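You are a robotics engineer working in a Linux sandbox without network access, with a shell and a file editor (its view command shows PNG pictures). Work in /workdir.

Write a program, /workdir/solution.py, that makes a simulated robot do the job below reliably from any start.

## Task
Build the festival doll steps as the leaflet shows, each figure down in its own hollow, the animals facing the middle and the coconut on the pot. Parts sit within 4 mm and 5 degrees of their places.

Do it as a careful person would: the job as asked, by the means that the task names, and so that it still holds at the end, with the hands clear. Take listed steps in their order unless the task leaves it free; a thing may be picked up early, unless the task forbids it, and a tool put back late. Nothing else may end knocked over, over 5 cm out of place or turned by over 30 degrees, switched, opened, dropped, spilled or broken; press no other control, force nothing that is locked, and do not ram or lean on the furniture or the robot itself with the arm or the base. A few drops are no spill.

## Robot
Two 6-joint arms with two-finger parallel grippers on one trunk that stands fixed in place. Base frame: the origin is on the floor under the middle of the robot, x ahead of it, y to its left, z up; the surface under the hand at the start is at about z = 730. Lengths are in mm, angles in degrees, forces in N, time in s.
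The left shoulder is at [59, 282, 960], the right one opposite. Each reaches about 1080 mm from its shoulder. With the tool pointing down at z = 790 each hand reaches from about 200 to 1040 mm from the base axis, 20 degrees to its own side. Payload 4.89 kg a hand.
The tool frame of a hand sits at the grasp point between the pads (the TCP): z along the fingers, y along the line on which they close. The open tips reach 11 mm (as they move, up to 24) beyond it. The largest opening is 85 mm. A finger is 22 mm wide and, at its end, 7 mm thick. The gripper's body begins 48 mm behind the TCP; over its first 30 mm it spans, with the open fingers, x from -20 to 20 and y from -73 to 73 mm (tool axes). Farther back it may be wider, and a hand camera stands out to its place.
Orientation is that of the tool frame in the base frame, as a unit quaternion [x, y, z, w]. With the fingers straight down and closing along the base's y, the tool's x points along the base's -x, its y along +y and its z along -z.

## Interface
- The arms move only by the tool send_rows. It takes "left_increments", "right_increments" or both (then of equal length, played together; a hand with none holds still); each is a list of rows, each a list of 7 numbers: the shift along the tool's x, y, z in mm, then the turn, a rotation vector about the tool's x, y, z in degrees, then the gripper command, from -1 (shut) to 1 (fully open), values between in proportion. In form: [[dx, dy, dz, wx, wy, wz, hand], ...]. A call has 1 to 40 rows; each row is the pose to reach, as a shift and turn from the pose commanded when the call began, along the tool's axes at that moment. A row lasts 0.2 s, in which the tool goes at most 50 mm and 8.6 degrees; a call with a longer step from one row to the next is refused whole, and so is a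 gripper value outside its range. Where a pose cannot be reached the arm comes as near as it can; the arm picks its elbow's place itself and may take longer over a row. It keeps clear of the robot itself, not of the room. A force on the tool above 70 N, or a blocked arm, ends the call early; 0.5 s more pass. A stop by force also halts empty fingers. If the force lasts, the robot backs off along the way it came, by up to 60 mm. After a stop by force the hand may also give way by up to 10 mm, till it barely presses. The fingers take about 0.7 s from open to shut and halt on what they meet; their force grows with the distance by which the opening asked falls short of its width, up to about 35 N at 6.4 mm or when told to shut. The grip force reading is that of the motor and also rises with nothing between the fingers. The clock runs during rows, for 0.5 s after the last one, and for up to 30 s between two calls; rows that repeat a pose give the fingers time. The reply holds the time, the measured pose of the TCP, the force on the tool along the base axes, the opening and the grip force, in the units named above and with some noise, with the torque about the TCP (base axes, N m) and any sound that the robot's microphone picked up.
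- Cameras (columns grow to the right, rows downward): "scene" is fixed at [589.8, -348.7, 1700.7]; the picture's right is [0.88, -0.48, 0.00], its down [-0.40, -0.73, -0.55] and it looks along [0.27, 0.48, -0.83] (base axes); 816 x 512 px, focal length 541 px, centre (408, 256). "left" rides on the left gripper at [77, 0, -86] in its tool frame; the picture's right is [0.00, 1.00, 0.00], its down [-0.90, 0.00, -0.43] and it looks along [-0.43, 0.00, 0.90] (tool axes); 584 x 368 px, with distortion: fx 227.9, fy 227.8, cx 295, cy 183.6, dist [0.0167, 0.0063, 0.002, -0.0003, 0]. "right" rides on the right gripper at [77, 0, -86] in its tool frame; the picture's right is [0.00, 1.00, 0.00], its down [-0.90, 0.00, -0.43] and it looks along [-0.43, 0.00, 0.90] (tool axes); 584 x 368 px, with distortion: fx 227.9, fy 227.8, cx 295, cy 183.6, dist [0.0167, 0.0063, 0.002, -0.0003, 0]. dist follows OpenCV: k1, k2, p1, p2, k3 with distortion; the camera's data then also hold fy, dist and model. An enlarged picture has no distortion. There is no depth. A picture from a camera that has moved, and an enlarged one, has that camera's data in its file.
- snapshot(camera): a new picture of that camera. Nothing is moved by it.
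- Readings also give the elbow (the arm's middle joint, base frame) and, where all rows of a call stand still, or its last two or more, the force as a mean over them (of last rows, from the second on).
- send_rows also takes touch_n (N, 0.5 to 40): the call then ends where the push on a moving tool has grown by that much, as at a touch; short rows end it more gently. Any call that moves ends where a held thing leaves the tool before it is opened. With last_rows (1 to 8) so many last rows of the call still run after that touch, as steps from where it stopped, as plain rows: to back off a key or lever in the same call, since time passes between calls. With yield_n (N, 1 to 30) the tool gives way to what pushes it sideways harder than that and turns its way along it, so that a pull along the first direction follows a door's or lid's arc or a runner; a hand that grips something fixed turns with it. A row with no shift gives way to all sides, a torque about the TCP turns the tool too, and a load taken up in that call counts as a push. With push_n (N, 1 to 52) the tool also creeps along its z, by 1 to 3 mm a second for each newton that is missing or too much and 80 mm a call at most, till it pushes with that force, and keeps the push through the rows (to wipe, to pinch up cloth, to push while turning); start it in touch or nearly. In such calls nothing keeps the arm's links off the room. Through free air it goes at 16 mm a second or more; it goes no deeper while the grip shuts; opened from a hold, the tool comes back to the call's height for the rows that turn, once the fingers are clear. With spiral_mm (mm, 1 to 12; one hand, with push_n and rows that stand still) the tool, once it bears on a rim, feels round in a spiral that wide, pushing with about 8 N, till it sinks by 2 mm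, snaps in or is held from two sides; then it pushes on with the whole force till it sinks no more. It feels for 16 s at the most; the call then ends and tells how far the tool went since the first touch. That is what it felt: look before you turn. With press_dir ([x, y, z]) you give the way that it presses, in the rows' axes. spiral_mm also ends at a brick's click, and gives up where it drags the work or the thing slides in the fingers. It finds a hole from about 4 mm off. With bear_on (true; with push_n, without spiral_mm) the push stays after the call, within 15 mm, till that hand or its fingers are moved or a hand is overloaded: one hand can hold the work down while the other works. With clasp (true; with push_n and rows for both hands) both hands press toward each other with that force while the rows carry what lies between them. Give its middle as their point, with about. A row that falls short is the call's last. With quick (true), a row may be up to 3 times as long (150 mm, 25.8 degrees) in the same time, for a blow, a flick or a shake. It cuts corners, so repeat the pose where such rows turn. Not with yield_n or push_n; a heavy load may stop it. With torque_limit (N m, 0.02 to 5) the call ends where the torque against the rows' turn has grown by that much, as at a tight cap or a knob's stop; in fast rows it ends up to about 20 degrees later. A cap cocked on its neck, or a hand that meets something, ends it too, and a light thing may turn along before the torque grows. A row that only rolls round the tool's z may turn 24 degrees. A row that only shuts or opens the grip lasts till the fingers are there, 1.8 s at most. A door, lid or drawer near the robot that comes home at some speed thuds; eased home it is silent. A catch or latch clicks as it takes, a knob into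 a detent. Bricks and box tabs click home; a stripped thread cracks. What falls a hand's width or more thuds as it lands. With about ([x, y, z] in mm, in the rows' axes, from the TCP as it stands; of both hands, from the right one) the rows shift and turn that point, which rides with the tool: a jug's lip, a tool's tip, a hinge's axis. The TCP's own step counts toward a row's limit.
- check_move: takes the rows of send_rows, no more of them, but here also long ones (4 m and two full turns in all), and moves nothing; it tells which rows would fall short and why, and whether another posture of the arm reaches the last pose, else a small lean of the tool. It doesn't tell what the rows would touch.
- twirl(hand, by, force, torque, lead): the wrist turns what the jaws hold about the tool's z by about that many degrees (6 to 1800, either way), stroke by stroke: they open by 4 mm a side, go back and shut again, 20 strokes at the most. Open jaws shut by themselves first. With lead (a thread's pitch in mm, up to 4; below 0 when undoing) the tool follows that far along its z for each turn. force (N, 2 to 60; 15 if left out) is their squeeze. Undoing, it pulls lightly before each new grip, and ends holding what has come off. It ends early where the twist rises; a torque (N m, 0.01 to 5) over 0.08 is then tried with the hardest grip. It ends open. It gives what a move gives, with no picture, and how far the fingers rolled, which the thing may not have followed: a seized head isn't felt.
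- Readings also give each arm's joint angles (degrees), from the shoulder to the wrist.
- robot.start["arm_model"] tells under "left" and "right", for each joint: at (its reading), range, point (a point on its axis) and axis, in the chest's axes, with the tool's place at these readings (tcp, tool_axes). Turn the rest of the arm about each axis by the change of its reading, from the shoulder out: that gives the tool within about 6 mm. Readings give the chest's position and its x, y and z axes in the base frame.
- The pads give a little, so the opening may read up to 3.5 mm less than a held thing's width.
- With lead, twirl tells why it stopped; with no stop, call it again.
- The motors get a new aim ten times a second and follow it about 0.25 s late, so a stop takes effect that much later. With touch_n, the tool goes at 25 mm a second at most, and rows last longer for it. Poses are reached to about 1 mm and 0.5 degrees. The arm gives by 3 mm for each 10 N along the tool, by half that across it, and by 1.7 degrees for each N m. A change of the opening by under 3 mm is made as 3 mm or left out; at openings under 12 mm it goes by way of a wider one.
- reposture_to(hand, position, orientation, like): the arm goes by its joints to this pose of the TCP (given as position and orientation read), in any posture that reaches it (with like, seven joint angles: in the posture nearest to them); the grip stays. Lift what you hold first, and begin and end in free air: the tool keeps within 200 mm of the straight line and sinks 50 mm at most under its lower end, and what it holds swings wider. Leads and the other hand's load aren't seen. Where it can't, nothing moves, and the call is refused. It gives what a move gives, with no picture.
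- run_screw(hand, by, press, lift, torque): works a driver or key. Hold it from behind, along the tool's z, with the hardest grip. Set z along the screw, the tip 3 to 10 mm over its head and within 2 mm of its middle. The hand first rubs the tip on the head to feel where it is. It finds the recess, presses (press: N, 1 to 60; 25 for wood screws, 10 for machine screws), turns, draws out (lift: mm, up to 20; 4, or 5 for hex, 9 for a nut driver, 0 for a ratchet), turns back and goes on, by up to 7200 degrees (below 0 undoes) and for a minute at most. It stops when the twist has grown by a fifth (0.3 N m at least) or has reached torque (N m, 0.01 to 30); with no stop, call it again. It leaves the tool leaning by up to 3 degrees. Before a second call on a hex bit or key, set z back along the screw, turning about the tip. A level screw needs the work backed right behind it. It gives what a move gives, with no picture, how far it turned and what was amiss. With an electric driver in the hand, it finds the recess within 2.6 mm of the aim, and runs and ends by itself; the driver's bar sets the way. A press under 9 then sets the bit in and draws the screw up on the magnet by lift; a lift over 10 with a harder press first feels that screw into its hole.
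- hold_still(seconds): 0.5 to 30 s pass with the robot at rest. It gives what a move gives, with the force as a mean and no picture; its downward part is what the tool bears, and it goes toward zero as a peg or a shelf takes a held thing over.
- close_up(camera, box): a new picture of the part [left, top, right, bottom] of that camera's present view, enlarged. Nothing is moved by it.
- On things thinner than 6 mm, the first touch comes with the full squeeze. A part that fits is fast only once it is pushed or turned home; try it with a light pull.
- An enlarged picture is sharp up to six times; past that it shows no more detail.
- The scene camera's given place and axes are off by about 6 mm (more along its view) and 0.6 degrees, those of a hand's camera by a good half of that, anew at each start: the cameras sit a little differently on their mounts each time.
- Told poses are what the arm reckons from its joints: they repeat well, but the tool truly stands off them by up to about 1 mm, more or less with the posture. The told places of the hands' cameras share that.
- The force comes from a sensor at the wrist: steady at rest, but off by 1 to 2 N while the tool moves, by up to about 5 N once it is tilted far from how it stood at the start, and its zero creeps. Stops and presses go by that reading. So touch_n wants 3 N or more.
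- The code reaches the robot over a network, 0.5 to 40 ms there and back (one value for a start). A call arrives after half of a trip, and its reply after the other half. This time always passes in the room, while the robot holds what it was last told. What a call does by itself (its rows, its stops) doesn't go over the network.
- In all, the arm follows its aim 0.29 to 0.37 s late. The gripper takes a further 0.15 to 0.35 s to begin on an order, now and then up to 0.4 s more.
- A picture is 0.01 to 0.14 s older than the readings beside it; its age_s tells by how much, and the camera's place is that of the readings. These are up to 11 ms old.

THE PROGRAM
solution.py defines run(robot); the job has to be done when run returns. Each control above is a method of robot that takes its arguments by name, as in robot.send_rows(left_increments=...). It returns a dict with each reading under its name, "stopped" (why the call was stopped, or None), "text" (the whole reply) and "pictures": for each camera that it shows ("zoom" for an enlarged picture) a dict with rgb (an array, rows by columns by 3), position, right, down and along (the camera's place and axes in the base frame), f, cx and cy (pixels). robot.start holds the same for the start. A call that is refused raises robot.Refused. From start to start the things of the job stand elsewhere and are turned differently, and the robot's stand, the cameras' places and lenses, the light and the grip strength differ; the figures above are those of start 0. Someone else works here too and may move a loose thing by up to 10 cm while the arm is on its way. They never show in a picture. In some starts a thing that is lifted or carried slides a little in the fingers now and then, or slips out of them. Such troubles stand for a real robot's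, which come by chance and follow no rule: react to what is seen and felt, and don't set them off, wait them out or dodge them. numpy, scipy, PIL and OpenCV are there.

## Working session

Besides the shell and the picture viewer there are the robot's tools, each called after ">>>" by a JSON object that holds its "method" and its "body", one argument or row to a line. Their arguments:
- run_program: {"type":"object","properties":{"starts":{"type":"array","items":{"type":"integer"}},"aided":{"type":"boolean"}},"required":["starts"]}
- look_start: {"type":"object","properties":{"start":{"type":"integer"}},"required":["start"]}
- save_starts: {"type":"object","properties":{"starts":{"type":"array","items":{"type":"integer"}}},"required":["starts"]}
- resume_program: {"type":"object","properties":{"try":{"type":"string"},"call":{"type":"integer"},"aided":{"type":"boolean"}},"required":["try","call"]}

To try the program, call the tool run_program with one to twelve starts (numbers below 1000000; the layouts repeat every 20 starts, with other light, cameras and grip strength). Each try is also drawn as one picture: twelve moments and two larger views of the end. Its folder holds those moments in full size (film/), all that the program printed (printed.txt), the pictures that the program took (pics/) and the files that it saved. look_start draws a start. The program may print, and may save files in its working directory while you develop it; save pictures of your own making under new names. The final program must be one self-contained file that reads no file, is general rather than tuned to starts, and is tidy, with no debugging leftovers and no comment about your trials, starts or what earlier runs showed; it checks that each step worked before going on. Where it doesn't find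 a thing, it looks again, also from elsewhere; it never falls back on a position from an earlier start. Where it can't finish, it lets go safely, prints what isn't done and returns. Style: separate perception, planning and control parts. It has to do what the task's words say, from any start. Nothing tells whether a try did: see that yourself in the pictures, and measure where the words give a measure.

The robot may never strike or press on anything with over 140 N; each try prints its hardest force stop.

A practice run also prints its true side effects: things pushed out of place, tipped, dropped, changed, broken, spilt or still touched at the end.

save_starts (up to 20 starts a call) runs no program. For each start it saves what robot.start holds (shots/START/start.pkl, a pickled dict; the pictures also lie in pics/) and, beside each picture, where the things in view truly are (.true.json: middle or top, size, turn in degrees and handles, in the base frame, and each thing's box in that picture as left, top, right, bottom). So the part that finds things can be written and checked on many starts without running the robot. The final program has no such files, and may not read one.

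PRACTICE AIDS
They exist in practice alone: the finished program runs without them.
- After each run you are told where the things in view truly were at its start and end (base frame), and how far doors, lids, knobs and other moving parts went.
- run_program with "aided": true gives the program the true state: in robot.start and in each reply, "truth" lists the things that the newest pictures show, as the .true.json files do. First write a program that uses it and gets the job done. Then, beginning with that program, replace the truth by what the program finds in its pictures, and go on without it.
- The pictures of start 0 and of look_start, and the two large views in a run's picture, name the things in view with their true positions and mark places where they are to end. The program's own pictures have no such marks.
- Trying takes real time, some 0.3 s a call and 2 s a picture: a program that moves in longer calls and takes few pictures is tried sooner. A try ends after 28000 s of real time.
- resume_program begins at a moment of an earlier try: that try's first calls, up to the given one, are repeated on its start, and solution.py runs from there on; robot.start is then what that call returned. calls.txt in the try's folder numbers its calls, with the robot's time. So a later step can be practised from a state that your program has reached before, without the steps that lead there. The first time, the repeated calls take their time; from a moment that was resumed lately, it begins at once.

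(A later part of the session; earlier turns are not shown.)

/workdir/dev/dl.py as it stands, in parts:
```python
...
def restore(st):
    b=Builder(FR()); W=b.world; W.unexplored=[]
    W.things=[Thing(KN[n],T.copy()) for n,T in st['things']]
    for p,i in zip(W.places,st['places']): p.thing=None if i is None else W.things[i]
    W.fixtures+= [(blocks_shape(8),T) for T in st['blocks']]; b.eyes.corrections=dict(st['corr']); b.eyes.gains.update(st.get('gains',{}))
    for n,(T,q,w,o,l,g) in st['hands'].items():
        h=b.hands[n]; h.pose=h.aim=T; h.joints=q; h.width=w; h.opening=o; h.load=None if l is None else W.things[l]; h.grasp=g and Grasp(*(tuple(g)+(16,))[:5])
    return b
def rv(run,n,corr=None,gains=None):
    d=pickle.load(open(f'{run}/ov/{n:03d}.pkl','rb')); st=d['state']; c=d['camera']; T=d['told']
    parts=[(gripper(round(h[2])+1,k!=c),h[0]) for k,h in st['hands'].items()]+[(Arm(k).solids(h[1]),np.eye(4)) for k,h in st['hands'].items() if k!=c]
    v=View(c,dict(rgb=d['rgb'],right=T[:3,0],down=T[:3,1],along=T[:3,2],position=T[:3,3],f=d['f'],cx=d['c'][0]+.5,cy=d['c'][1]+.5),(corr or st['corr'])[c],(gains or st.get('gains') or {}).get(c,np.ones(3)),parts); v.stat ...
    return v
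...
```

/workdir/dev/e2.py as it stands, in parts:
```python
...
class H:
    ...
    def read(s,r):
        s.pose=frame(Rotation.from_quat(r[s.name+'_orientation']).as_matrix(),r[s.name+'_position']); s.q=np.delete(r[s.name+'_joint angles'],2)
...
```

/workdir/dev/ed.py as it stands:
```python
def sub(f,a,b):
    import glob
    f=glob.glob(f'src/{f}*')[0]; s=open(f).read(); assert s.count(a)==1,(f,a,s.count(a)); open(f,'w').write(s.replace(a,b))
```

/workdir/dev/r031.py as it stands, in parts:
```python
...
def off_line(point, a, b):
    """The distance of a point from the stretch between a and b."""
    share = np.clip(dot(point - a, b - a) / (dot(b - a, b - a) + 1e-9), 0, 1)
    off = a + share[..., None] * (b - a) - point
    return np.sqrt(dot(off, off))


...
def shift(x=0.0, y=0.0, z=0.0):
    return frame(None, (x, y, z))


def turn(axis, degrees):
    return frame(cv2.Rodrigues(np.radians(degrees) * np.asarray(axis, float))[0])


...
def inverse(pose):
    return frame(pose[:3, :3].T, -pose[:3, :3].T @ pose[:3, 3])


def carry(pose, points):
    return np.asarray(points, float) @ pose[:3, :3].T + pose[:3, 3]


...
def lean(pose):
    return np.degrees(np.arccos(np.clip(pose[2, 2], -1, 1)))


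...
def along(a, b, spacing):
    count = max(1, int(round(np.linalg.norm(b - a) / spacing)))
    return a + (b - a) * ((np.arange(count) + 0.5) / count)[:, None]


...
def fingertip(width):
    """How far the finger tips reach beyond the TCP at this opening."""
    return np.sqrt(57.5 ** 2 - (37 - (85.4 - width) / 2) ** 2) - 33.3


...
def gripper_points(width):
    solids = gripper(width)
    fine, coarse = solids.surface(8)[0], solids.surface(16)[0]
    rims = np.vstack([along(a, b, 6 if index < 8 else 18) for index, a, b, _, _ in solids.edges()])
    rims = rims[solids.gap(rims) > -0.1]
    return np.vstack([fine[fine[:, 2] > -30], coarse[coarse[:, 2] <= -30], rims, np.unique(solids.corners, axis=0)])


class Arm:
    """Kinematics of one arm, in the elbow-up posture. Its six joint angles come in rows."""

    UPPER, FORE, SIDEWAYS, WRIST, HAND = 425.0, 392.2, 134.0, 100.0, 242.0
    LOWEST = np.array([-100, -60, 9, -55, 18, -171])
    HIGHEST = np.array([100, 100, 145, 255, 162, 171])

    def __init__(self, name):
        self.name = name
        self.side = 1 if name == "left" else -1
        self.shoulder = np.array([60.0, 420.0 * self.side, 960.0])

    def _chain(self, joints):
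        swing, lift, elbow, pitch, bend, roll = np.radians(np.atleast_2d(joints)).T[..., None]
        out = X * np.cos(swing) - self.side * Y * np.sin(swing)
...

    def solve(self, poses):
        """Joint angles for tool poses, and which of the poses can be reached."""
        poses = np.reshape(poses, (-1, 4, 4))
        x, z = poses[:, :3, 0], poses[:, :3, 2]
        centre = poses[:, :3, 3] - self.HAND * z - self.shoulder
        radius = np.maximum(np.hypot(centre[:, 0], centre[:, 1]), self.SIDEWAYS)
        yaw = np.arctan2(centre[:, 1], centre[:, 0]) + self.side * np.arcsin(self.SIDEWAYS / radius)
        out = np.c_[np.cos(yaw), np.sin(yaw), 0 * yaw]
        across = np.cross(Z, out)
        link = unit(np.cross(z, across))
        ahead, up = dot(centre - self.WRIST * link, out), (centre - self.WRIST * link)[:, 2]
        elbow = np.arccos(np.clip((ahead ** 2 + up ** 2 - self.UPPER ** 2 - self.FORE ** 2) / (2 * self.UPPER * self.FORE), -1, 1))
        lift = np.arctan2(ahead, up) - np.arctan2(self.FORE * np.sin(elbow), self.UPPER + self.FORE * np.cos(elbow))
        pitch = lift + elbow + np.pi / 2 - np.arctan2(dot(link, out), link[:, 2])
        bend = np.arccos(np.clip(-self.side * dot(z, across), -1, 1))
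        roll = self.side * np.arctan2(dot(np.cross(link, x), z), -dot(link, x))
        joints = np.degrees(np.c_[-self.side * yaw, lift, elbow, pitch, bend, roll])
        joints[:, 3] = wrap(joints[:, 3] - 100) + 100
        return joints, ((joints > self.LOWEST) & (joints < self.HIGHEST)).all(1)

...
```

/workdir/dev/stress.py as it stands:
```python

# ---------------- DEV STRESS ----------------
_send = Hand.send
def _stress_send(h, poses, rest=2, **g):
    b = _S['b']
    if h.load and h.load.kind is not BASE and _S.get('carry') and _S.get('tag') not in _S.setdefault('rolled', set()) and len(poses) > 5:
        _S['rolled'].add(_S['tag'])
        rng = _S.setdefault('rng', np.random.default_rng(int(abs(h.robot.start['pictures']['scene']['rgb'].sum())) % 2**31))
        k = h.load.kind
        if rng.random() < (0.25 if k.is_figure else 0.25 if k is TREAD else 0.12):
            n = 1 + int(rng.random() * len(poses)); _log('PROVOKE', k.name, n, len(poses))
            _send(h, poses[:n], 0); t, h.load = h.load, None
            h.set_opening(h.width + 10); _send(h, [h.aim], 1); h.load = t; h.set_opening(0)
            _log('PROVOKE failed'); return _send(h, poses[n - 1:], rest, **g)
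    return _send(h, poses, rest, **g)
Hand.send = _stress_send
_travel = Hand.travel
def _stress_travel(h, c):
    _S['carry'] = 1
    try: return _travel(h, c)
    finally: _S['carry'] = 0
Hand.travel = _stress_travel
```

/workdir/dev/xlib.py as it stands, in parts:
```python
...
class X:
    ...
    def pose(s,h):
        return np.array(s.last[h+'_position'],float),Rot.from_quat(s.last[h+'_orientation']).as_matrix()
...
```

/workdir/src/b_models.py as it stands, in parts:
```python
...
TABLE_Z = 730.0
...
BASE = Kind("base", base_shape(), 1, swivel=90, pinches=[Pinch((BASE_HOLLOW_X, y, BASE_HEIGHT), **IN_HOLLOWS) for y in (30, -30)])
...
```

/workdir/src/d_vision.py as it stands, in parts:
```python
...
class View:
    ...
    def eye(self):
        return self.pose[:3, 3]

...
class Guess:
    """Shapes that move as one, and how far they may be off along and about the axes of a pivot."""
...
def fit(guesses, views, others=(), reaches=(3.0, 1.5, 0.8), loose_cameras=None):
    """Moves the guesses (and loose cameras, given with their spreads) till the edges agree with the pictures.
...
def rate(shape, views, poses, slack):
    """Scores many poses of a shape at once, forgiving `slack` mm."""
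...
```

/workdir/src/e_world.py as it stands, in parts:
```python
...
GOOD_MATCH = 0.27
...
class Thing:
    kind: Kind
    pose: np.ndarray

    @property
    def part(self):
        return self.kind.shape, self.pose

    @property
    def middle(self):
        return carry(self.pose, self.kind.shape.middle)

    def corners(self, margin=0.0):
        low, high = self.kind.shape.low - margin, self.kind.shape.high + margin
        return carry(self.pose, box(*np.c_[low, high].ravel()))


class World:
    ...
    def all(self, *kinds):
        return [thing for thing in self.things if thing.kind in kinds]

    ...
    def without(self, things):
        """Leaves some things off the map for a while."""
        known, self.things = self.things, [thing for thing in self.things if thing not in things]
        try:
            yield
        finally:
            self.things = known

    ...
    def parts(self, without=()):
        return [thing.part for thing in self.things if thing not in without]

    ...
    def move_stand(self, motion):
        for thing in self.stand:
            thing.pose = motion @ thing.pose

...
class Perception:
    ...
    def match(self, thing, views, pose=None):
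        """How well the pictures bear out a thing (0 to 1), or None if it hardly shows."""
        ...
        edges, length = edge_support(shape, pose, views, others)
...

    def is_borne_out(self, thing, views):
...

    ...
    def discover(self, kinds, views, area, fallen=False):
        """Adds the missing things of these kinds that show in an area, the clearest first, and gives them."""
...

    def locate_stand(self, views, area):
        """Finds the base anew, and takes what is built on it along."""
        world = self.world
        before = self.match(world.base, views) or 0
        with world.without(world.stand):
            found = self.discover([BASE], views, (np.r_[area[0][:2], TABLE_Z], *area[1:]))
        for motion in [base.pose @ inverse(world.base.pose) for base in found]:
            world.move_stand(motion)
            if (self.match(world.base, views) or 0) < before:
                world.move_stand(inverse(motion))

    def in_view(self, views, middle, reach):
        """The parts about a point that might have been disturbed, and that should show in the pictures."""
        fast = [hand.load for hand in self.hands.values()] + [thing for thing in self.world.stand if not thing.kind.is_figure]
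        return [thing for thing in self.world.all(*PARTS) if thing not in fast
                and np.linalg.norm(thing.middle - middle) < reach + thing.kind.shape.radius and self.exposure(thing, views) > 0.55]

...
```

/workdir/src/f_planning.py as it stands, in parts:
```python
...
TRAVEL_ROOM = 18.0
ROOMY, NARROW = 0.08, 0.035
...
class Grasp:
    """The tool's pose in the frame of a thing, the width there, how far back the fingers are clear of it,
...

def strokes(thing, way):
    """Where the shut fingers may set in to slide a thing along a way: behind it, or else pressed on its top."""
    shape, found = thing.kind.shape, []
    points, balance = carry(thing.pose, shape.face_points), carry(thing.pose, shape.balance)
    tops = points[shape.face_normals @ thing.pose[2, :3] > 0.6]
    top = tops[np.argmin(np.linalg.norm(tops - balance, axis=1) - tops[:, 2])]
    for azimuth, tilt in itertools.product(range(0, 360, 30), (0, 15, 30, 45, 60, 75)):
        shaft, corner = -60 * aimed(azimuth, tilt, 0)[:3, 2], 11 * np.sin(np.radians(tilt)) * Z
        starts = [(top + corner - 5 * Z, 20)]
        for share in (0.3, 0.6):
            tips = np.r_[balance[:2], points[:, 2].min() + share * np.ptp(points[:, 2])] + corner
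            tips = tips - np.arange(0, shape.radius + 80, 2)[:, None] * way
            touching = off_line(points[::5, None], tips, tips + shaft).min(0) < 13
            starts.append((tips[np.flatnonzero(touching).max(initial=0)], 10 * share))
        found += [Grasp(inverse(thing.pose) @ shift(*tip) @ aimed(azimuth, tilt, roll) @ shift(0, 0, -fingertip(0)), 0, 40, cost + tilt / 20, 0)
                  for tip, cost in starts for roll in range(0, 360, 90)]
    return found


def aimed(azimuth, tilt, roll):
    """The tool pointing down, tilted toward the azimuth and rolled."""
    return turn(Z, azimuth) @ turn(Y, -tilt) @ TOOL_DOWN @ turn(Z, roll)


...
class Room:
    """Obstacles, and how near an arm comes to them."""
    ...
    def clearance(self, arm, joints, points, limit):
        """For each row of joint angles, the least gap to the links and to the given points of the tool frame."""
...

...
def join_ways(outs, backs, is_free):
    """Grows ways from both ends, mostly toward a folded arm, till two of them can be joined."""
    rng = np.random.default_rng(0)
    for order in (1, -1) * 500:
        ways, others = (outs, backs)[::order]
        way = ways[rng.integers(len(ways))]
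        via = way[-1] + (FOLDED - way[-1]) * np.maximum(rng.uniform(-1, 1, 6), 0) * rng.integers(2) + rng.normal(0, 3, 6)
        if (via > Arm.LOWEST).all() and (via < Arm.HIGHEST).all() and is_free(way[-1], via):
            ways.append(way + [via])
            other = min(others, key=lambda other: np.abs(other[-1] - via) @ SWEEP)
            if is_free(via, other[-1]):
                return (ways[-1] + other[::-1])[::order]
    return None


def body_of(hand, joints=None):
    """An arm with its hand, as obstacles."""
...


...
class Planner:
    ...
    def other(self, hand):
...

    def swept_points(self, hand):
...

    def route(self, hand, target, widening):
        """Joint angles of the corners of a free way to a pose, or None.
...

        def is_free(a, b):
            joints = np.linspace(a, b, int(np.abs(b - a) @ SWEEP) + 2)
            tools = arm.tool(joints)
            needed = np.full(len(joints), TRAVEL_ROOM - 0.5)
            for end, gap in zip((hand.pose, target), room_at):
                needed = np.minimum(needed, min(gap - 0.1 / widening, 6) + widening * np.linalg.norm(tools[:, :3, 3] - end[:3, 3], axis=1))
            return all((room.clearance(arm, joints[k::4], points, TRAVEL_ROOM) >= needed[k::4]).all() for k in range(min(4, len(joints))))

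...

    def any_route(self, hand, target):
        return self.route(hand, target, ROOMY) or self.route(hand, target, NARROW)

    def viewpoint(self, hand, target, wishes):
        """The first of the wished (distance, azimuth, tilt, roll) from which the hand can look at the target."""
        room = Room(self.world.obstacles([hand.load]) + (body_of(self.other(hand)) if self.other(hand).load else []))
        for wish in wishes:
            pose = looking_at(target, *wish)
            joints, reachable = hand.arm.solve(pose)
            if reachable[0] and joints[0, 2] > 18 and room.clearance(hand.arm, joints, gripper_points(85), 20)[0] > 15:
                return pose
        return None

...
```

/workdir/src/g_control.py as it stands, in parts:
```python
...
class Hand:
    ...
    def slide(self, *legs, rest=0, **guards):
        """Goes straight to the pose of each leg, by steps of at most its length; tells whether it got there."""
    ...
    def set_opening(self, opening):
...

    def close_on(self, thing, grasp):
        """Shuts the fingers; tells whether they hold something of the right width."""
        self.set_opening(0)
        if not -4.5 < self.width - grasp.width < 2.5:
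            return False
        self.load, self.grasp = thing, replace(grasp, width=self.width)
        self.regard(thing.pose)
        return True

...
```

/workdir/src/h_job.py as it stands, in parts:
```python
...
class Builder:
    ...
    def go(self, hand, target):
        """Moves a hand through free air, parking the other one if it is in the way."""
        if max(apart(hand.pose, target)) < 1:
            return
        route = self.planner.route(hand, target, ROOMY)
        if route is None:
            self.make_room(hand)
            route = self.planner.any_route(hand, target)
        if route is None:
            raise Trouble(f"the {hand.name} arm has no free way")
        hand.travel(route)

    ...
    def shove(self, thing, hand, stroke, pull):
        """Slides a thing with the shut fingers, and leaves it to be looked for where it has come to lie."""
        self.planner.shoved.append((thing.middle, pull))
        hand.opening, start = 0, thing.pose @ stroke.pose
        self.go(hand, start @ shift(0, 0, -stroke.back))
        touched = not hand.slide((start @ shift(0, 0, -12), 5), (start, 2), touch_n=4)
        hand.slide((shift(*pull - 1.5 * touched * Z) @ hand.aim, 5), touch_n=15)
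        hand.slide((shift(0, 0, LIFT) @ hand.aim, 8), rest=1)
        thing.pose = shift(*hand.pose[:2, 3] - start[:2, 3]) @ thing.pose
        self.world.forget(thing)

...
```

```bash
cd /workdir; cp -r src dev/src_026; cat dev/ed.py; cat > /tmp/e1.py <<'EOF'
exec(open('dev/ed.py').read())
# joint limits that keep the hand off its own arm
sub('c','''    HIGHEST = np.array([100, 100, 145, 255, 162, 171])
''','''    HIGHEST = np.array([100, 100, 145, 255, 135, 171])
''')
sub('c','''    def solve(self, poses):''','''    def allows(self, joints):
        """Which rows of angles are in range, and keep the open hand well clear of its own wrist and forearm.
        Closer than that, the robot would swing the arm away by a path of its own."""
        return ((joints > self.LOWEST) & (joints < self.HIGHEST)).all(-1) & (joints[..., 4] - joints[..., 3] < 75)

    def solve(self, poses):''')
sub('c','''        return joints, ((joints > self.LOWEST) & (joints < self.HIGHEST)).all(1)''','''        return joints, self.allows(joints)''')
sub('c','''        return (np.maximum(30 - joints[:, 2], 0) / 8) ** 2 + (np.maximum(np.abs(joints[:, 4] - 90) - 50, 0) / 12) ** 2 \\
            + (np.maximum(np.abs(joints[:, 5]) - 150, 0) / 12) ** 2''','''        return (np.maximum(30 - joints[:, 2], 0) / 8) ** 2 + (np.maximum(np.abs(joints[:, 4] - 83) - 43, 0) / 12) ** 2 \\
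            + (np.maximum(np.abs(joints[:, 5]) - 150, 0) / 12) ** 2''')
sub('f','''        if (via > Arm.LOWEST).all() and (via < Arm.HIGHEST).all() and is_free(way[-1], via):''','''        if is_free(way[-1], via):''')
sub('f','''        def is_free(a, b):
            joints =''','''        def is_free(a, b):
            if not arm.allows(b):
                return False
            joints =''')
sub('f','''    def any_route(self, hand, target):''','''    def crowds_other(self, hand, target):
        """Whether a hand at this pose would be close to the other arm."""
        return Room(body_of(self.other(hand))).clearance(hand.arm, hand.arm.solve(target)[0], self.swept_points(hand), 30)[0] < 25

    def any_route(self, hand, target):''')
sub('f','''room.clearance(hand.arm, joints, gripper_points(85), 20)[0] > 15:''','''room.clearance(hand.arm, joints, gripper_points(85), 20)[0] > TRAVEL_ROOM:''')
sub('h','''        route = self.planner.route(hand, target, ROOMY)
        if route is None:''','''        route = None if self.planner.crowds_other(hand, target) else self.planner.route(hand, target, ROOMY)
        if route is None:''')
# the stand is found by all its boards
s=open('src/e_world.py').read()
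a=s.index('    def locate_stand'); b=s.index('    def in_view')
s=s[:a]+'''    def stand_support(self, views):
        """How well the pictures bear out the boards of the stand (0 to 1)."""
        return np.mean([score for board in self.world.boards if (score := self.match(board, views)) is not None] or 0)

    def slide_of_stand(self, views):
        """The motion over the table after which the boards of the stand agree best with the pictures."""
        boards, base, rng, steps = self.world.boards, self.world.base.pose, np.random.default_rng(0), np.zeros((1, 3))
        pivot = shift(*base[:2, 3], TABLE_Z) @ turn(Z, np.degrees(np.arctan2(base[1, 0], base[0, 0])))
        for spread, slack in ((70, 8), (15, 5), (4, 2)):
            steps = rng.choice(steps, 2500) + rng.normal(size=(2500, 3)) * rng.uniform(0, spread, (2500, 1)) * (1, 1, 0.25)
            slides = np.tile(np.eye(4), (len(steps), 1, 1))
            slides[:, :2, 3], slides[:, :3, :3] = steps[:, :2], Rotation.from_rotvec(steps[:, 2:] * Z, degrees=True).as_matrix()
            motions = pivot @ slides @ inverse(base)
            order = np.argsort(-sum(rate(board.kind.shape, views, motions @ board.pose, slack) for board in boards))
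            steps, motion = steps[order[:12]], motions[order[0]]
        guess = Guess([(board.kind.shape, motion @ board.pose) for board in boards], motion @ base, (3, 3, 1.5, 0.3, 0.3, 1))
        fit([guess], views, self.world.parts(self.world.stand), (4, 2.5, 1.5, 0.8))
        return guess.motion @ motion

    def locate_stand(self, views, area):
        """Finds the stand anew, by its base or by all its boards, and takes the figures on it along."""
        world = self.world
        with world.without(world.stand):
            found = self.discover([BASE], views, (np.r_[area[0][:2], TABLE_Z], *area[1:]))
        options = []
        for motion in [np.eye(4), self.slide_of_stand(views)] + [base.pose @ inverse(world.base.pose) for base in found]:
            world.move_stand(motion)
            options.append((self.stand_support(views), motion))
            world.move_stand(inverse(motion))
        support, motion = max(options, key=lambda option: option[0])
        if support > GOOD_MATCH:
            world.move_stand(motion)
            world.strays = [stray for stray in world.strays if stray is not world.base]

'''+s[b:]
s=s.replace('''    @property
    def open_places(self):''','''    @property
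    def boards(self):
        return [thing for thing in self.stand if not thing.kind.is_figure]

    @property
    def open_places(self):''')
s=s.replace('''[hand.load for hand in self.hands.values()] + [thing for thing in self.world.stand if not thing.kind.is_figure]''','''[hand.load for hand in self.hands.values()] + self.world.boards''')
open('src/e_world.py','w').write(s)
EOF
python3 /tmp/e1.py
cat > dev/t83.py <<'EOF'
exec(open('dev/dl.py').read())
import re
run=sys.argv[1]
# pairs of views of each search
L=open(run+'/log.txt').read().split('\n'); groups=[]; cur=[]; prev=[]; on=False
for l in L:
    w=l.split()
    if len(w)<3: continue
    if w[2]=='search': on=True; cur=[]; prev=[]
    elif w[2] in('examine','reach','put','shove','===='): on=False
    elif on and w[2]=='travel' and cur: prev,cur=cur,[]
    elif on and w[2]=='look': cur.append(int(w[3]))
    elif on and w[2]=='gone' and prev: groups.append((w[1],prev+cur))
lo,hi=int(sys.argv[2]),int(sys.argv[3])
for c,ns in groups:
    if not lo<=int(c[1:])<=hi: continue
    V=[rv(run,n) for n in ns]; b=restore(V[-1].state); W=b.world; E=b.eyes
    t=time.time(); s0=E.stand_support(V); bo=E.is_borne_out(W.base,V); p0=W.base.pose.copy()
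    m=E.slide_of_stand(V); W.move_stand(m); s1=E.stand_support(V); p=W.base.pose
    f=lambda p:'(%.1f %.1f %.1f y%.1f l%.1f)'%(*p[:3,3],np.degrees(np.arctan2(p[1,0],p[0,0])),lean(p))
    print(c,len(ns),len(W.boards),bo,'%.2f'%s0,f(p0),'-> %.2f'%s1,f(p),'%.1fs'%(time.time()-t),flush=True)
EOF
nproc; (python3 dev/t83.py runs/026_start81 100 790 > /tmp/a81 2>&1 & python3 dev/t83.py runs/026_start82 600 950 > /tmp/a82 2>&1 & python3 dev/t83.py runs/026_start85 40 460 > /tmp/a85 2>&1; wait); tail -n 40 /tmp/a81 /tmp/a82 /tmp/a85
```

```text
def sub(f,a,b):
    import glob
    f=glob.glob(f'src/{f}*')[0]; s=open(f).read(); assert s.count(a)==1,(f,a,s.count(a)); open(f,'w').write(s.replace(a,b))
2
==> /tmp/a81 <==
c186 8 8 False 0.35 (851.0 210.1 731.7 y1.0 l0.4) -> 0.57 (852.0 209.9 731.1 y1.0 l0.2) 6.6s
c237 8 8 False 0.20 (851.0 210.7 731.8 y1.1 l0.4) -> 0.51 (852.3 210.0 731.2 y1.0 l0.2) 6.9s
c314 8 8 False 0.23 (850.8 209.8 731.7 y1.0 l0.3) -> 0.51 (852.1 209.9 731.0 y1.0 l0.2) 6.6s
c391 8 8 False 0.17 (852.0 208.9 731.4 y1.0 l0.2) -> 0.53 (852.3 210.0 731.2 y1.0 l0.1) 6.6s
c441 8 8 False 0.04 (851.6 209.6 731.4 y0.8 l0.3) -> 0.40 (848.4 222.2 731.1 y0.9 l0.1) 6.3s
c495 8 8 False 0.07 (845.2 209.5 731.5 y-1.7 l1.2) -> 0.25 (848.0 222.1 731.5 y0.9 l0.1) 6.9s
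c523 8 8 False 0.08 (845.2 209.5 731.5 y-1.7 l1.2) -> 0.30 (848.3 221.9 731.2 y0.9 l0.1) 6.9s
c551 8 8 False 0.08 (845.2 209.5 731.5 y-1.7 l1.2) -> 0.28 (848.0 222.0 731.2 y0.8 l0.1) 4.5s
c579 8 8 False 0.08 (845.2 209.5 731.5 y-1.7 l1.2) -> 0.30 (848.2 222.0 731.0 y0.9 l0.0) 4.7s
c604 8 8 False 0.12 (845.2 209.5 731.5 y-1.7 l1.2) -> 0.10 (837.5 205.4 731.6 y-0.2 l0.7) 3.4s
c632 8 8 False 0.08 (845.2 209.5 731.5 y-1.7 l1.2) -> 0.29 (848.1 222.2 730.6 y0.9 l0.1) 4.4s
c656 8 8 False 0.11 (845.2 209.5 731.5 y-1.7 l1.2) -> 0.06 (782.0 180.8 733.6 y0.9 l1.2) 3.3s
c685 8 8 False 0.07 (845.2 209.5 731.5 y-1.7 l1.2) -> 0.31 (848.0 222.1 730.9 y0.9 l0.0) 4.7s
c710 8 8 False 0.16 (845.2 209.5 731.5 y-1.7 l1.2) -> 0.10 (850.0 207.0 729.7 y-9.1 l0.3) 3.0s
c744 2 8 False 0.09 (850.1 210.9 729.8 y1.6 l1.7) -> 0.42 (846.9 221.6 731.5 y0.8 l0.1) 1.0s
c746 2 8 False 0.08 (850.1 210.9 729.8 y1.6 l1.7) -> 0.43 (847.4 221.9 730.8 y0.8 l0.2) 1.1s
c749 2 8 False 0.07 (850.1 210.9 729.8 y1.6 l1.7) -> 0.34 (847.3 222.0 731.0 y0.9 l0.0) 1.1s
c754 2 8 False 0.14 (850.1 210.9 729.8 y1.6 l1.7) -> 0.40 (847.3 221.6 730.9 y0.8 l0.2) 0.9s
c756 2 8 False 0.11 (850.1 210.9 729.8 y1.6 l1.7) -> 0.39 (847.6 221.4 730.6 y0.8 l0.1) 0.9s
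c759 2 8 False 0.12 (850.1 210.9 729.8 y1.6 l1.7) -> 0.31 (847.4 221.8 731.3 y0.9 l0.1) 1.0s
c763 2 8 False 0.13 (850.1 210.9 729.8 y1.6 l1.7) -> 0.40 (846.6 220.9 731.4 y0.8 l0.1) 1.0s
c765 2 8 False 0.17 (850.1 210.9 729.8 y1.6 l1.7) -> 0.42 (846.5 220.9 731.5 y0.8 l0.2) 1.0s
c768 2 8 False 0.15 (850.1 210.9 729.8 y1.6 l1.7) -> 0.35 (846.3 221.9 731.8 y0.9 l0.1) 0.9s
c773 2 8 False 0.10 (850.1 210.9 729.8 y1.6 l1.7) -> 0.35 (849.1 222.3 730.0 y0.9 l0.2) 0.9s
c775 2 8 False 0.10 (850.1 210.9 729.8 y1.6 l1.7) -> 0.34 (848.9 222.1 730.6 y0.8 l0.2) 0.8s
c778 2 8 False 0.12 (850.1 210.9 729.8 y1.6 l1.7) -> 0.29 (848.7 222.2 730.7 y0.8 l0.2) 0.9s
c787 2 8 False 0.09 (850.0 212.0 730.4 y1.6 l1.7) -> 0.42 (846.5 221.7 731.7 y0.8 l0.1) 1.0s
c789 2 8 False 0.08 (850.0 212.0 730.4 y1.6 l1.7) -> 0.42 (847.2 222.0 730.7 y0.8 l0.2) 1.1s

==> /tmp/a82 <==
c604 8 8 False 0.15 (855.2 230.0 730.2 y9.2 l0.4) -> 0.01 (952.4 113.2 731.5 y-3.6 l0.2) 5.2s
c618 8 8 False 0.30 (855.2 230.0 730.2 y9.2 l0.4) -> 0.02 (980.6 163.9 730.8 y-9.2 l0.2) 5.0s
c632 8 8 False 0.19 (855.2 230.0 730.2 y9.2 l0.4) -> 0.01 (970.9 142.0 730.5 y-6.6 l0.3) 5.2s
c646 8 8 False 0.12 (855.2 230.0 730.2 y9.2 l0.4) -> 0.02 (966.4 141.8 730.0 y-5.2 l0.3) 5.3s
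c660 8 8 False 0.26 (855.2 230.0 730.2 y9.2 l0.4) -> 0.02 (970.6 145.4 729.7 y-5.6 l0.5) 5.0s
c674 8 8 False 0.15 (855.2 230.0 730.2 y9.2 l0.4) -> 0.01 (965.6 141.0 730.3 y-5.2 l0.4) 5.0s
c688 8 8 True 0.30 (855.2 230.0 730.2 y9.2 l0.4) -> 0.01 (973.9 76.5 730.4 y12.0 l0.1) 5.9s
c761 8 8 True 0.30 (856.1 230.1 728.8 y9.5 l0.4) -> 0.51 (856.3 230.7 729.5 y9.6 l0.2) 6.7s
c832 8 8 False 0.05 (856.0 229.7 730.6 y9.6 l0.1) -> 0.44 (859.8 239.8 729.9 y12.6 l0.5) 5.1s
c853 8 8 False 0.07 (856.0 229.7 730.6 y9.6 l0.1) -> 0.44 (860.1 239.7 729.5 y12.6 l0.4) 4.9s
c877 2 7 False 0.09 (857.6 233.8 728.4 y9.4 l2.3) -> 0.34 (860.0 239.0 731.2 y12.6 l0.2) 2.0s
c893 8 7 False 0.11 (857.6 233.8 728.4 y9.4 l2.3) -> 0.41 (859.8 239.1 731.4 y12.7 l0.2) 4.1s
c899 8 7 False 0.08 (857.6 233.8 728.4 y9.4 l2.3) -> 0.39 (859.9 239.3 731.1 y12.7 l0.1) 4.1s
c905 8 7 False 0.10 (857.6 233.8 728.4 y9.4 l2.3) -> 0.42 (859.5 238.8 730.9 y12.6 l0.2) 4.1s
c916 8 7 True 0.34 (859.4 238.9 730.5 y12.6 l0.0) -> 0.45 (859.5 239.1 731.5 y12.7 l0.2) 4.9s
c934 2 7 True 0.31 (859.4 238.9 730.5 y12.6 l0.0) -> 0.35 (860.0 239.5 729.2 y12.5 l0.1) 1.5s

==> /tmp/a85 <==
c66 2 2 True 0.25 (792.8 227.8 730.8 y1.1 l0.0) -> 0.09 (788.4 388.2 730.5 y1.3 l0.2) 1.2s
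c80 2 2 False 0.19 (792.8 227.8 730.8 y1.1 l0.0) -> 0.08 (788.6 390.1 731.3 y0.8 l0.2) 1.4s
c200 8 8 True 0.27 (792.8 228.7 731.0 y1.3 l0.2) -> 0.56 (793.5 228.2 730.7 y1.3 l0.3) 6.1s
c238 8 8 False 0.18 (792.5 228.0 731.3 y1.2 l0.2) -> 0.52 (793.9 228.1 730.6 y1.2 l0.1) 6.8s
c281 8 8 False 0.16 (793.0 227.9 730.3 y1.3 l0.2) -> 0.48 (793.9 228.3 730.5 y1.2 l0.1) 6.7s
c364 8 8 True 0.31 (793.2 228.0 730.9 y1.2 l0.1) -> 0.56 (793.7 228.4 731.0 y1.3 l0.2) 5.9s
c421 8 8 False 0.03 (793.5 229.1 731.1 y1.2 l0.1) -> 0.02 (898.9 182.8 730.0 y-12.7 l0.4) 5.4s
c437 8 8 False 0.04 (793.5 229.1 731.1 y1.2 l0.1) -> 0.02 (762.2 119.5 730.0 y6.9 l0.3) 6.4s
c450 8 8 False 0.01 (793.5 229.1 731.1 y1.2 l0.1) -> 0.02 (800.0 221.8 728.3 y-1.9 l0.5) 6.6s
```

```bash
cd /workdir; sed -n '1336,1350p;1385,1440p' runs/026_start82/log.txt | grep -v " look " | cut -c1-200; sed -n 1,60p dev/t34.py; cat dev/t73.py; cat dev/par.sh dev/mk.sh
```

```text
1974.8 c943 ==== FILL left cow cpu495
1974.8 c943  reach left cow (725 459 787 t30 a0) w 15 g1.7
1989.8 c945   travel left 3 (707 458 818 t30 a-0) e118 err0.4
1989.8 c946   locate cow True 0.62 [1.9 0.3 -0.7 -0.0 -0.2 -0.5] (744.3 458.9 736.6 y-0.4 l0.1) 
1989.8 c947   gone [] 
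1992.7 c948   slide left True {'touch_n': 6} err [0.4 0.2 -0.3 0.0 -0.1 -0.4] F [-0.1, -0.7, -0.6] w30.9
1994.1 c949   close True w15.3/15.0 [-0.3, -0.2, -0.8]
1995.3 c950  slide left True  err [0.2 -0.0 -0.3 -0.1 -0.1 -0.4] F [0.1, -0.5, -1.9] w15.3
1995.3 c950  put
1995.3 c950   TROUBLE put the left arm has no free way
1995.3 c950  put
1995.3 c950   TROUBLE put the left arm has no free way
1995.3 c950  put
1995.3 c950   TROUBLE put the left arm has no free way
1995.3 c950  put
1995.3 c950   TROUBLE put the left arm has no free way
1995.3 c950 ==== FILL basket cpu496
1995.3 c950  set_aside
1995.3 c950   set_down
1997.1 c951    travel left 2 (725 432 809 t30 a-1) e115 err0.4
1997.1 c952    inhand True 0.54 [0.2 -0.1 0.4 -0.3 -0.4 -0.6]
1999.9 c953    slide left False {'touch_n': 3} err [0.2 -0.3 7.3 -0.1 -0.1 0.1] F [0.3, -0.6, -0.1] w15.3
2002.9 c955    slide left True {'rest': 1} err [-0.0 -0.3 -0.0 -0.2 -0.1 0.2] F [0.1, -0.7, -1.5] w21.1
2002.9 c955  reach left basket (938 85 768 t40 a41) w 32 g2.3
2010.6 c956   travel left 4 (920 69 795 t40 a42) e40 err0.7
2010.6 c957   locate basket True 0.52 [0.7 1.5 -2.3 0.1 0.0 -0.4] (948.3 94.6 729.5 y101.2 l0.5) 
2010.6 c958   gone [] 
2013.7 c959   slide left True {'touch_n': 6} err [-0.3 0.1 -0.3 -0.0 0.1 -0.0] F [-0.7, -0.7, -1.3] w43.9
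2015.7 c960   close True w31.6/32.0 [-0.7, -1.0, -0.4]
2017.0 c961  slide left True  err [-0.3 0.0 -0.5 -0.1 0.1 -0.1] F [-0.2, -1.1, -1.8] w31.6
2017.0 c961  put
2024.1 c962   travel left 5 (748 214 796 t40 a13) e106 err0.4
2024.1 c963   inhand True 0.43 [-0.1 0.7 -0.1 0.4 0.4 0.0]
2024.1 c963   measure [1, 1] 0.33 0.41 held [-0.5 0.7 -0.0 0.5 1.0 -0.7] seat [1.1 0.9 -0.9 0.0 -0.3 -0.6] off [-10.6 -2.1 18.5 0.5 1.5 0.1]
2027.6 c964   slide left False {'touch_n': 4} err [-0.2 0.3 5.9 0.3 0.0 -0.0] F [0.5, -0.8, -0.9] w31.6
2027.6 c964   insert True
2030.4 c966   slide left True {'rest': 1} err [-0.2 -0.1 -0.1 0.3 0.0 -0.0] F [0.7, -0.8, -1.6] w36.7
2030.4 c967   seated basket True 0.48 seat [-0.0 -0.3 -0.1 0.1 -0.3 0.2] off [-1.1 0.3 0.5 0.2 0.2 0.1] 
2030.4 c967 ==== FILL left lamp cpu502
2030.4 c967  reach left lamp (706 -96 787 t0 a119) w 26 g0.0
2035.4 c968   travel left 3 (706 -96 829 t0 a92) e55 err0.7
2035.4 c969   locate lamp True 0.72 [0.6 0.2 -2.6 -0.0 -0.1 -0.4] (706.9 -95.6 737.5 y63.7 l0.2) 
2035.4 c970   gone [] 
2038.5 c971   slide left True {'touch_n': 6} err [-0.5 0.3 -0.3 0.2 0.1 -0.1] F [-1.4, -1.3, 0.1] w41.5
2039.9 c972   close True w25.5/26.0 [-0.8, -1.1, -0.1]
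2041.1 c973  slide left True  err [-0.7 0.5 -0.1 0.2 0.2 -0.1] F [-0.7, -1.0, -1.0] w25.5
2041.1 c973  put
2045.1 c974   travel left 3 (748 277 806 t0 a15) e87 err0.7
2045.1 c975   inhand True 0.62 [0.5 0.8 -0.1 0.2 0.1 -0.0]
2045.1 c975   measure [1, 1] 0.71 0.63 held [0.4 0.9 -0.0 0.2 0.2 -0.4] seat [-0.8 -0.4 0.2 0.4 -0.2 0.5] off [-7.1 -0.4 17.6 -0.5 0.5 -0.9]
2048.3 c976   slide left False {'touch_n': 4} err [0.5 0.2 5.9 -0.0 -0.2 -0.2] F [-0.4, -1.4, 0.2] w25.5
2048.3 c976   insert True
2051.3 c978   slide left True {'rest': 1} err [0.6 -0.1 -0.1 -0.0 -0.2 -0.2] F [-0.5, -1.1, -0.8] w31.3
2051.3 c979   seated left lamp True 0.59 seat [-0.0 0.2 -0.4 -0.1 0.1 -0.0] off [-0.2 -0.1 0.6 -0.3 -0.1 -0.4] 
2051.3 c979 ==== FILL right lamp cpu505
2051.3 c979  reach left lamp (788 -157 786 t10 a-15) w 26 g0.1
2056.5 c980   travel left 3 (781 -155 828 t10 a-15) e34 err1.0
2056.5 c981   locate lamp True 0.73 [0.9 0.1 -2.9 -0.1 -0.1 -3.3] (791.3 -157.3 736.7 y-118.7 l0.1) 
# mock-robot test of recovery planning: python3 dev/t34.py seed0 seed1 [kind]
exec(open('dev/t15.py').read().split("if __name__")[0])
TR=[]
def send(s,poses,rest=2,**g):
    T=poses[-1]
    if g.get('touch_n') and s.load: T=shift(0,0,6 if s.mode=='put' else 8)@T
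    q,ok=s.arm.solve(poses)
    if not ok.all(): TR.append('UNREACH')
    tele(s,T); s.width=s.opening if s.opening else s.want
    if s.load: s.load.pose=s.pose@inverse(s.grasp.pose)
    return True
Hand.send=send; Hand.check_grip=lambda s:None
Perception.look=lambda *a,**k:None; Perception.locate=Perception.locate_held=Perception.locate_placed=lambda *a:True; Perception.gone=lambda *a:[]; Perception.measure=lambda *a:(True,True)
def wrapb(n,f):
    g=getattr(Builder,n)
    def w(s,*a): f(s,*a); return g(s,*a)
    setattr(Builder,n,w)
def _r(s,h,t,g): h.want=g.width; TR.append(f'{h.name[0]}:{t.kind.name[:3]}{desc(t.pose@g.pose)}/g{g.cost:.0f}')
wrapb('reach_for',_r); wrapb('put',lambda s,h,p,seat:(setattr(h,'mode','put'),TR.append('PUT'+desc(seat@h.grasp.pose)))); wrapb('set_down',lambda s,h,p:(setattr(h,'mode','sd'),TR.append(f'SD{lean(p):.0f}'))); wrapb('hand_over',lambda *a:TR.append('HO'))
_lg=Hand.let_go
def lg(h,*a):
    t=h.load; _lg(h,*a)
    if t.kind.is_figure and lean(t.pose)>20 and t.middle[2]<800: t.pose=shift(*t.middle)@frame(t.pose[:3,:3])@turn(Z,np.random.uniform(-7,7))@frame(t.pose[:3,:3].T)@shift(*-t.middle)@t.pose
Hand.let_go=lg; Builder.inspect=lambda s:None
_j=join_ways
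def join_ways(*a):
    t=time.time(); r=_j(*a); TR.append(f'J{r and len(r)}/{time.time()-t:.0f}s'); return r
def scenario(seed,kname=None):
    rng=np.random.default_rng(seed); b=mk(int(rng.integers(20))); W,P=b.world,b.planner
    for h in b.hands.values(): tele(h,PARKED[h.name])
    W.move_stand(shift(*P.base_shift())); b.base_is_near=True
    k=rng.choice([i for i,p in enumerate(W.places) if kname in (None,p.kind.name) or kname=='fig' and p.kind.is_figure]); pl=W.places[k]
    for p in W.places[:k]: t=W.loose(p.kind)[rng.integers(len(W.loose(p.kind)))]; t.pose=W.seat(p); p.thing=t
    t=W.loose(pl.kind)[0]; a,c=t.middle,W.seat(pl)[:3,3]; W.things.remove(t); relief=W.relief(); room=Room(W.obstacles())
    for _ in range(3000):
        if _%300==0: r=rng.integers(1,len(t.kind.rests)) if rng.random()<.85 else 0
        if not t.kind.is_figure and t.kind is not TREAD: r=[i for i,x in enumerate(t.kind.rests) if x[2,3]<5 and i][rng.integers(2 if t.kind is not APRON else 1)]
        m=a+(c-a)*rng.random()+rng.normal(size=3)*(35+_/30); T=turn(Z,rng.uniform(0,360))@t.kind.rests[r]@turn(Z,rng.uniform(0,360)*(t.kind.fold==0)); T[:2,3]+=m[:2]-carry(T,t.kind.shape.middle)[:2]
        pts=carry(T,t.kind.shape.face_points); z=relief(pts); zc=float(relief(m[None])[0]); T[2,3]+=zc
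        if (abs(z-zc)<1).mean()>.8 and room.gaps(pts+(zc+.7)*Z,3).min()>0 and 650<m[0]<1000: break
    else: return None
    t.pose=T; W.things.append(t); others=[x for x in W.loose(pl.kind) if x is not t]
    for x in others: W.things.remove(x)
    return b,pl,t
if __name__=='__main__':
  for seed in range(int(sys.argv[1]),int(sys.argv[2])):
    sc=scenario(seed,(sys.argv+[None])[3])
    if not sc: continue
    b,pl,t=sc; TR.clear(); t0=time.time(); d=f'{seed} {pl.name} {t.middle.round().astype(int)} l{lean(t.pose):.0f}'; n=0
    Builder.search=lambda s,t:s.world.add(t)
    for i in range(14):
        if pl.thing or n>2: break
        try: b.advance(pl)
        except Trouble as e: TR.append('!'+str(e).replace('the ','')); n+=1
    print('ok  ' if pl.thing else 'FAIL',d,' '.join(TR),f'{time.time()-t0:.0f}s',flush=True)
exec(open('dev/t71.py').read().split("if __name__=='__main__':\n  for seed in range(int(sys.argv[1]),int(sys.argv[2])):\n    sc=cornered")[0])
HARD=[1,9,25,31,45,51,53,58,60,77,7,17,18,21,22,23,35,42,70,73,75]
_sh=Builder.shove
def shove(s,t,h,g,pull):
    T0=t.pose; h.want=0; TR.append(f'SHOVE{h.name[0]}{desc(t.pose@g.pose)}{"top" if g.cost>=20 else ""}({pull[0]:.0f},{pull[1]:.0f})'); _sh(s,t,h,g,pull)
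    room=Room(s.world.parts()+s.world.fixtures); rng=np.random.default_rng(len(TR)); m=carry(T0,t.kind.shape.middle)
    for k in range(20):
        T=shift(*pull*rng.uniform(.7,.95))@shift(*m)@turn(Z,rng.uniform(-25,25)*(1-k/20))@shift(*-m)@T0
        if room.gaps(carry(T,t.kind.shape.face_points)+Z,2).min()>-.5: break
    t.pose=T
Builder.shove=shove
for seed in HARD[int(sys.argv[1]):int(sys.argv[2])]:
    b,pl,t=cornered(seed); TR.clear(); t0=time.time(); d=f'{seed} {pl.name} {t.middle.round().astype(int)}'; n=0
    Builder.search=lambda s,t:s.world.add(t)
    for i in range(20):
        if pl.thing or n>1: break
        try: b.advance(pl)
        except Trouble as e: TR.append('!'+str(e).replace('the ','')); n+=1
    print('ok  ' if pl.thing else 'FAIL',d,' '.join(TR),f'{time.time()-t0:.0f}s',flush=True)
#!/bin/sh
# par.sh script a b c [args]
export OMP_NUM_THREADS=1 OPENBLAS_NUM_THREADS=1; s=$1; a=$2; b=$3; c=$4; shift 4
timeout 560 python3 $s $a $b $* > /tmp/a.txt 2>&1 &
timeout 560 python3 $s $b $c $* > /tmp/b.txt 2>&1; wait; cat /tmp/a.txt /tmp/b.txt | cut -c1-200
#!/bin/sh
cd /workdir; cat src/*.py > solution.py; [ "$1" = final ] || cat dev/hook.py >> solution.py; [ "$1" = stress ] && cat dev/stress.py >> solution.py; python3 -c "exec(open('solution.py').read())"
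```

```bash
cd /workdir; cat > /tmp/e2.py <<'EOF'
exec(open('dev/ed.py').read())
sub('e','''        if support > GOOD_MATCH:
            world.move_stand(motion)''','''        if found or support > 0.8 * GOOD_MATCH:
            world.move_stand(motion)''')
sub('g','''        """Shuts the fingers; tells whether they hold something of the right width."""
        self.set_opening(0)
        if not -4.5 < self.width - grasp.width < 2.5:''','''        """Shuts the fingers; tells whether they hold something of the right width. A toppled figure may settle narrower."""
        self.set_opening(0)
        toppled = thing.kind.is_figure and lean(thing.pose) > 45
        if not -max(4.5, toppled * grasp.width / 4) < self.width - grasp.width < 2.5:''')
s=open('src/f_planning.py').read()
a=s.index('def strokes'); b=s.index('def aimed')
s=s[:a]+'''def strokes(thing, way):
    """Where the shut fingers may set in behind a thing to slide it along a way."""
    shape, found = thing.kind.shape, []
    points, balance = carry(thing.pose, shape.face_points), carry(thing.pose, shape.balance)
    for azimuth, tilt, share in itertools.product(range(0, 360, 30), (0, 15, 30, 45, 60, 75), (0.3, 0.6)):
        height = points[:, 2].min() + share * np.ptp(points[:, 2]) + 11 * np.sin(np.radians(tilt))
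        tips = np.r_[balance[:2], height] - np.arange(0, shape.radius + 80, 2)[:, None] * way
        touching = off_line(points[::5, None], tips, tips - 60 * aimed(azimuth, tilt, 0)[:3, 2]).min(0) < 13
        start = inverse(thing.pose) @ shift(*tips[np.flatnonzero(touching).max(initial=0)])
        found += [Grasp(start @ aimed(azimuth, tilt, roll) @ shift(0, 0, -fingertip(0)), 0, 40, 10 * share + tilt / 20, 0)
                  for roll in range(0, 360, 90)]
    return found


'''+s[b:]
open('src/f_planning.py','w').write(s)
sub('h','''        touched = not hand.slide((start @ shift(0, 0, -12), 5), (start, 2), touch_n=4)
        hand.slide((shift(*pull - 1.5 * touched * Z) @ hand.aim, 5), touch_n=15)
''','''        hand.slide((start @ shift(0, 0, -12), 5), (start, 2), touch_n=4)
        hand.slide((shift(*pull) @ hand.aim, 5), touch_n=8)
''')
sub('h','''"""Slides a thing with the shut fingers, and leaves''','''"""Pushes a thing along with the shut fingers, and leaves''')
EOF
python3 /tmp/e2.py; cat dev/t15.py; cat dev/t51.py | head -40; head -5 dev/dl.py
```

```text
exec(open('dev/dl.py').read())
class R: 
    def __init__(s,k): s.start=pickle.load(open(f'shots/{k}/start.pkl','rb'))
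def truth(s):
    import json; T={}
    for c in ('scene','left','right'):
        for t in json.load(open(f'shots/{s}/pics/000_{c}.true.json'))['things']: T[(t['name'],tuple(t['centre']))]=t
    return list(T.values())
KN['trayL']=BOARD_TRAY; KN['trayR']=FIGURE_TRAY
def mk(s):
    b=Builder(R(s)); W=b.world; W.unexplored=[]
    for n,T in layout(truth(s)):
        W.things.append(Thing(KN[n],T))
        if KN[n].blocks is not None: W.fixtures.append((blocks_shape(8),T@turn(Z,KN[n].blocks)))
    return b
def tele(h,T): h.pose=h.aim=T; h.joints=h.arm.solve(T)[0][0]
def desc(T): z=T[:3,2]; return f't{np.degrees(np.arccos(-z[2])):.0f}'
def sim(s,verbose=True):
    b=mk(s); W,P=b.world,b.planner; out=[]
    for h in b.hands.values(): tele(h,PARKED[h.name])
    pull=P.base_shift(); W.move_stand(shift(*pull)); out.append(f'pull{np.linalg.norm(pull):.0f}')
    def go(h,T):
        t=time.time(); r=P.route(h,T,.08)
        if r is None: o=P.other(h); (o.load or tele(o,PARKED[o.name])); r=P.route(h,T,.08) or P.route(h,T,.04)
        tele(h,T)
        if h.load: h.load.pose=T@inverse(h.grasp.pose)
        return ('!NOROUTE' if r is None else str(len(r)))+(f'[{time.time()-t:.0f}s]' if time.time()-t>2 else '')
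    for pl in W.places:
        t0=time.time(); txt=pl.name.replace(' ','_')+':'
        for k in range(6):
            h=next((h for h in b.hands.values() if h.load),None)
            if h is None:
                c=P.choose_pick(pl,W.loose(pl.kind))
                if c is None: txt+='!NOPICK'; break
                h,th,g=c; h.width=h.opening=P.opening_for(h,th,g); txt+=f'{h.name[0]}{desc(th.pose@g.pose)}c{P.take_costs(h,th,[g])[0]:.0f}r'+go(h,th.pose@g.pose@shift(0,0,-g.back))
                h.width=g.width; h.load,h.grasp=th,g; tele(h,shift(0,0,LIFT)@th.pose@g.pose); continue
            seat,cost=P.choose_seat(h,pl); rg=cost>25 and P.choose_regrasp(h,h.load,h.grasp,P.onward_costs(pl,h.load)); th=h.load
            if rg and rg[1] is None:
                txt+='>SPOT'+go(h,shift(0,0,LIFT)@rg[0]@h.grasp.pose); th.pose=rg[0]; h.load=None; tele(h,rg[0]@h.grasp.pose@shift(0,0,-h.grasp.back))
            elif rg:
                txt+='>HO'+go(h,rg[0]@h.grasp.pose); o=P.other(h); o.width=o.opening=22; txt+=go(o,rg[0]@rg[1].pose@shift(0,0,-rg[1].back)); tele(o,rg[0]@rg[1].pose); o.load,o.grasp,o.width=th,rg[1],7; h.load=None; tele(h,h.pose@shift(0,0,-h.grasp.back))
            elif seat is None: txt+='!NOSEAT'; h.load=None; break
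            else:
                txt+=f'>c{cost:.0f}r'+go(h,shift(*hover_shift(pl.kind,W.base.pose))@seat@h.grasp.pose); th.pose=seat; pl.thing=th; h.load=None; h.width=h.opening=h.grasp.width+8; tele(h,seat@h.grasp.pose@shift(0,0,-h.grasp.back)); break
        if not pl.thing: pl.thing=W.loose(pl.kind)[0]; pl.thing.pose=W.seat(pl)
        if verbose or '!' in txt or 'SPOT' in txt or 'HO' in txt or 's]' in txt: out.append(txt+(f'({time.time()-t0:.0f}s)' if verbose else ''))
    print(s,' '.join(out),flush=True)
if __name__=='__main__':
    print(len(gripper_points(30)))
    for s in sys.argv[2:]: sim(int(s),sys.argv[1]=='v')
# carry paths: min x of load, heights
exec(open("dev/t34.py").read().rsplit("if __name__",1)[0])
_tr=Hand.travel
def travel(h,c):
    if h.load:
        J=np.vstack([np.linspace(a,b,30) for a,b in zip(c,c[1:])]); T=h.arm.tool(J)@inverse(h.grasp.pose); m=T[:,:3,:3]@h.load.kind.shape.middle+T[:,:3,3]
        k=m[:,0].argmin()
        print(' ',h.load.kind.name,len(c),'from',m[0].round(),'to',m[-1].round(),'minx',m[k].round(),'maxz %.0f'%m[:,2].max(),'len %.0f'%np.linalg.norm(np.diff(m,axis=0),axis=1).sum())
    _tr(h,c)
Hand.travel=travel
for s in map(int,sys.argv[1:]):
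    b=mk(s); W,P=b.world,b.planner
    for h in b.hands.values(): tele(h,PARKED[h.name])
    W.move_stand(shift(*P.base_shift())); b.base_is_near=True; print(s)
    for pl in W.places:
        for i in range(6):
            if not pl.thing: b.advance(pl)
import glob,pickle,time,sys,os
for f in sorted(glob.glob('src/*.py')):
    if f[4]<=os.environ.get('UPTO','z'): exec(compile(open(f).read(),f,'exec'))
sys.path.insert(0,'dev'); from mont import mont
np.set_printoptions(suppress=True,linewidth=200,precision=2)
```

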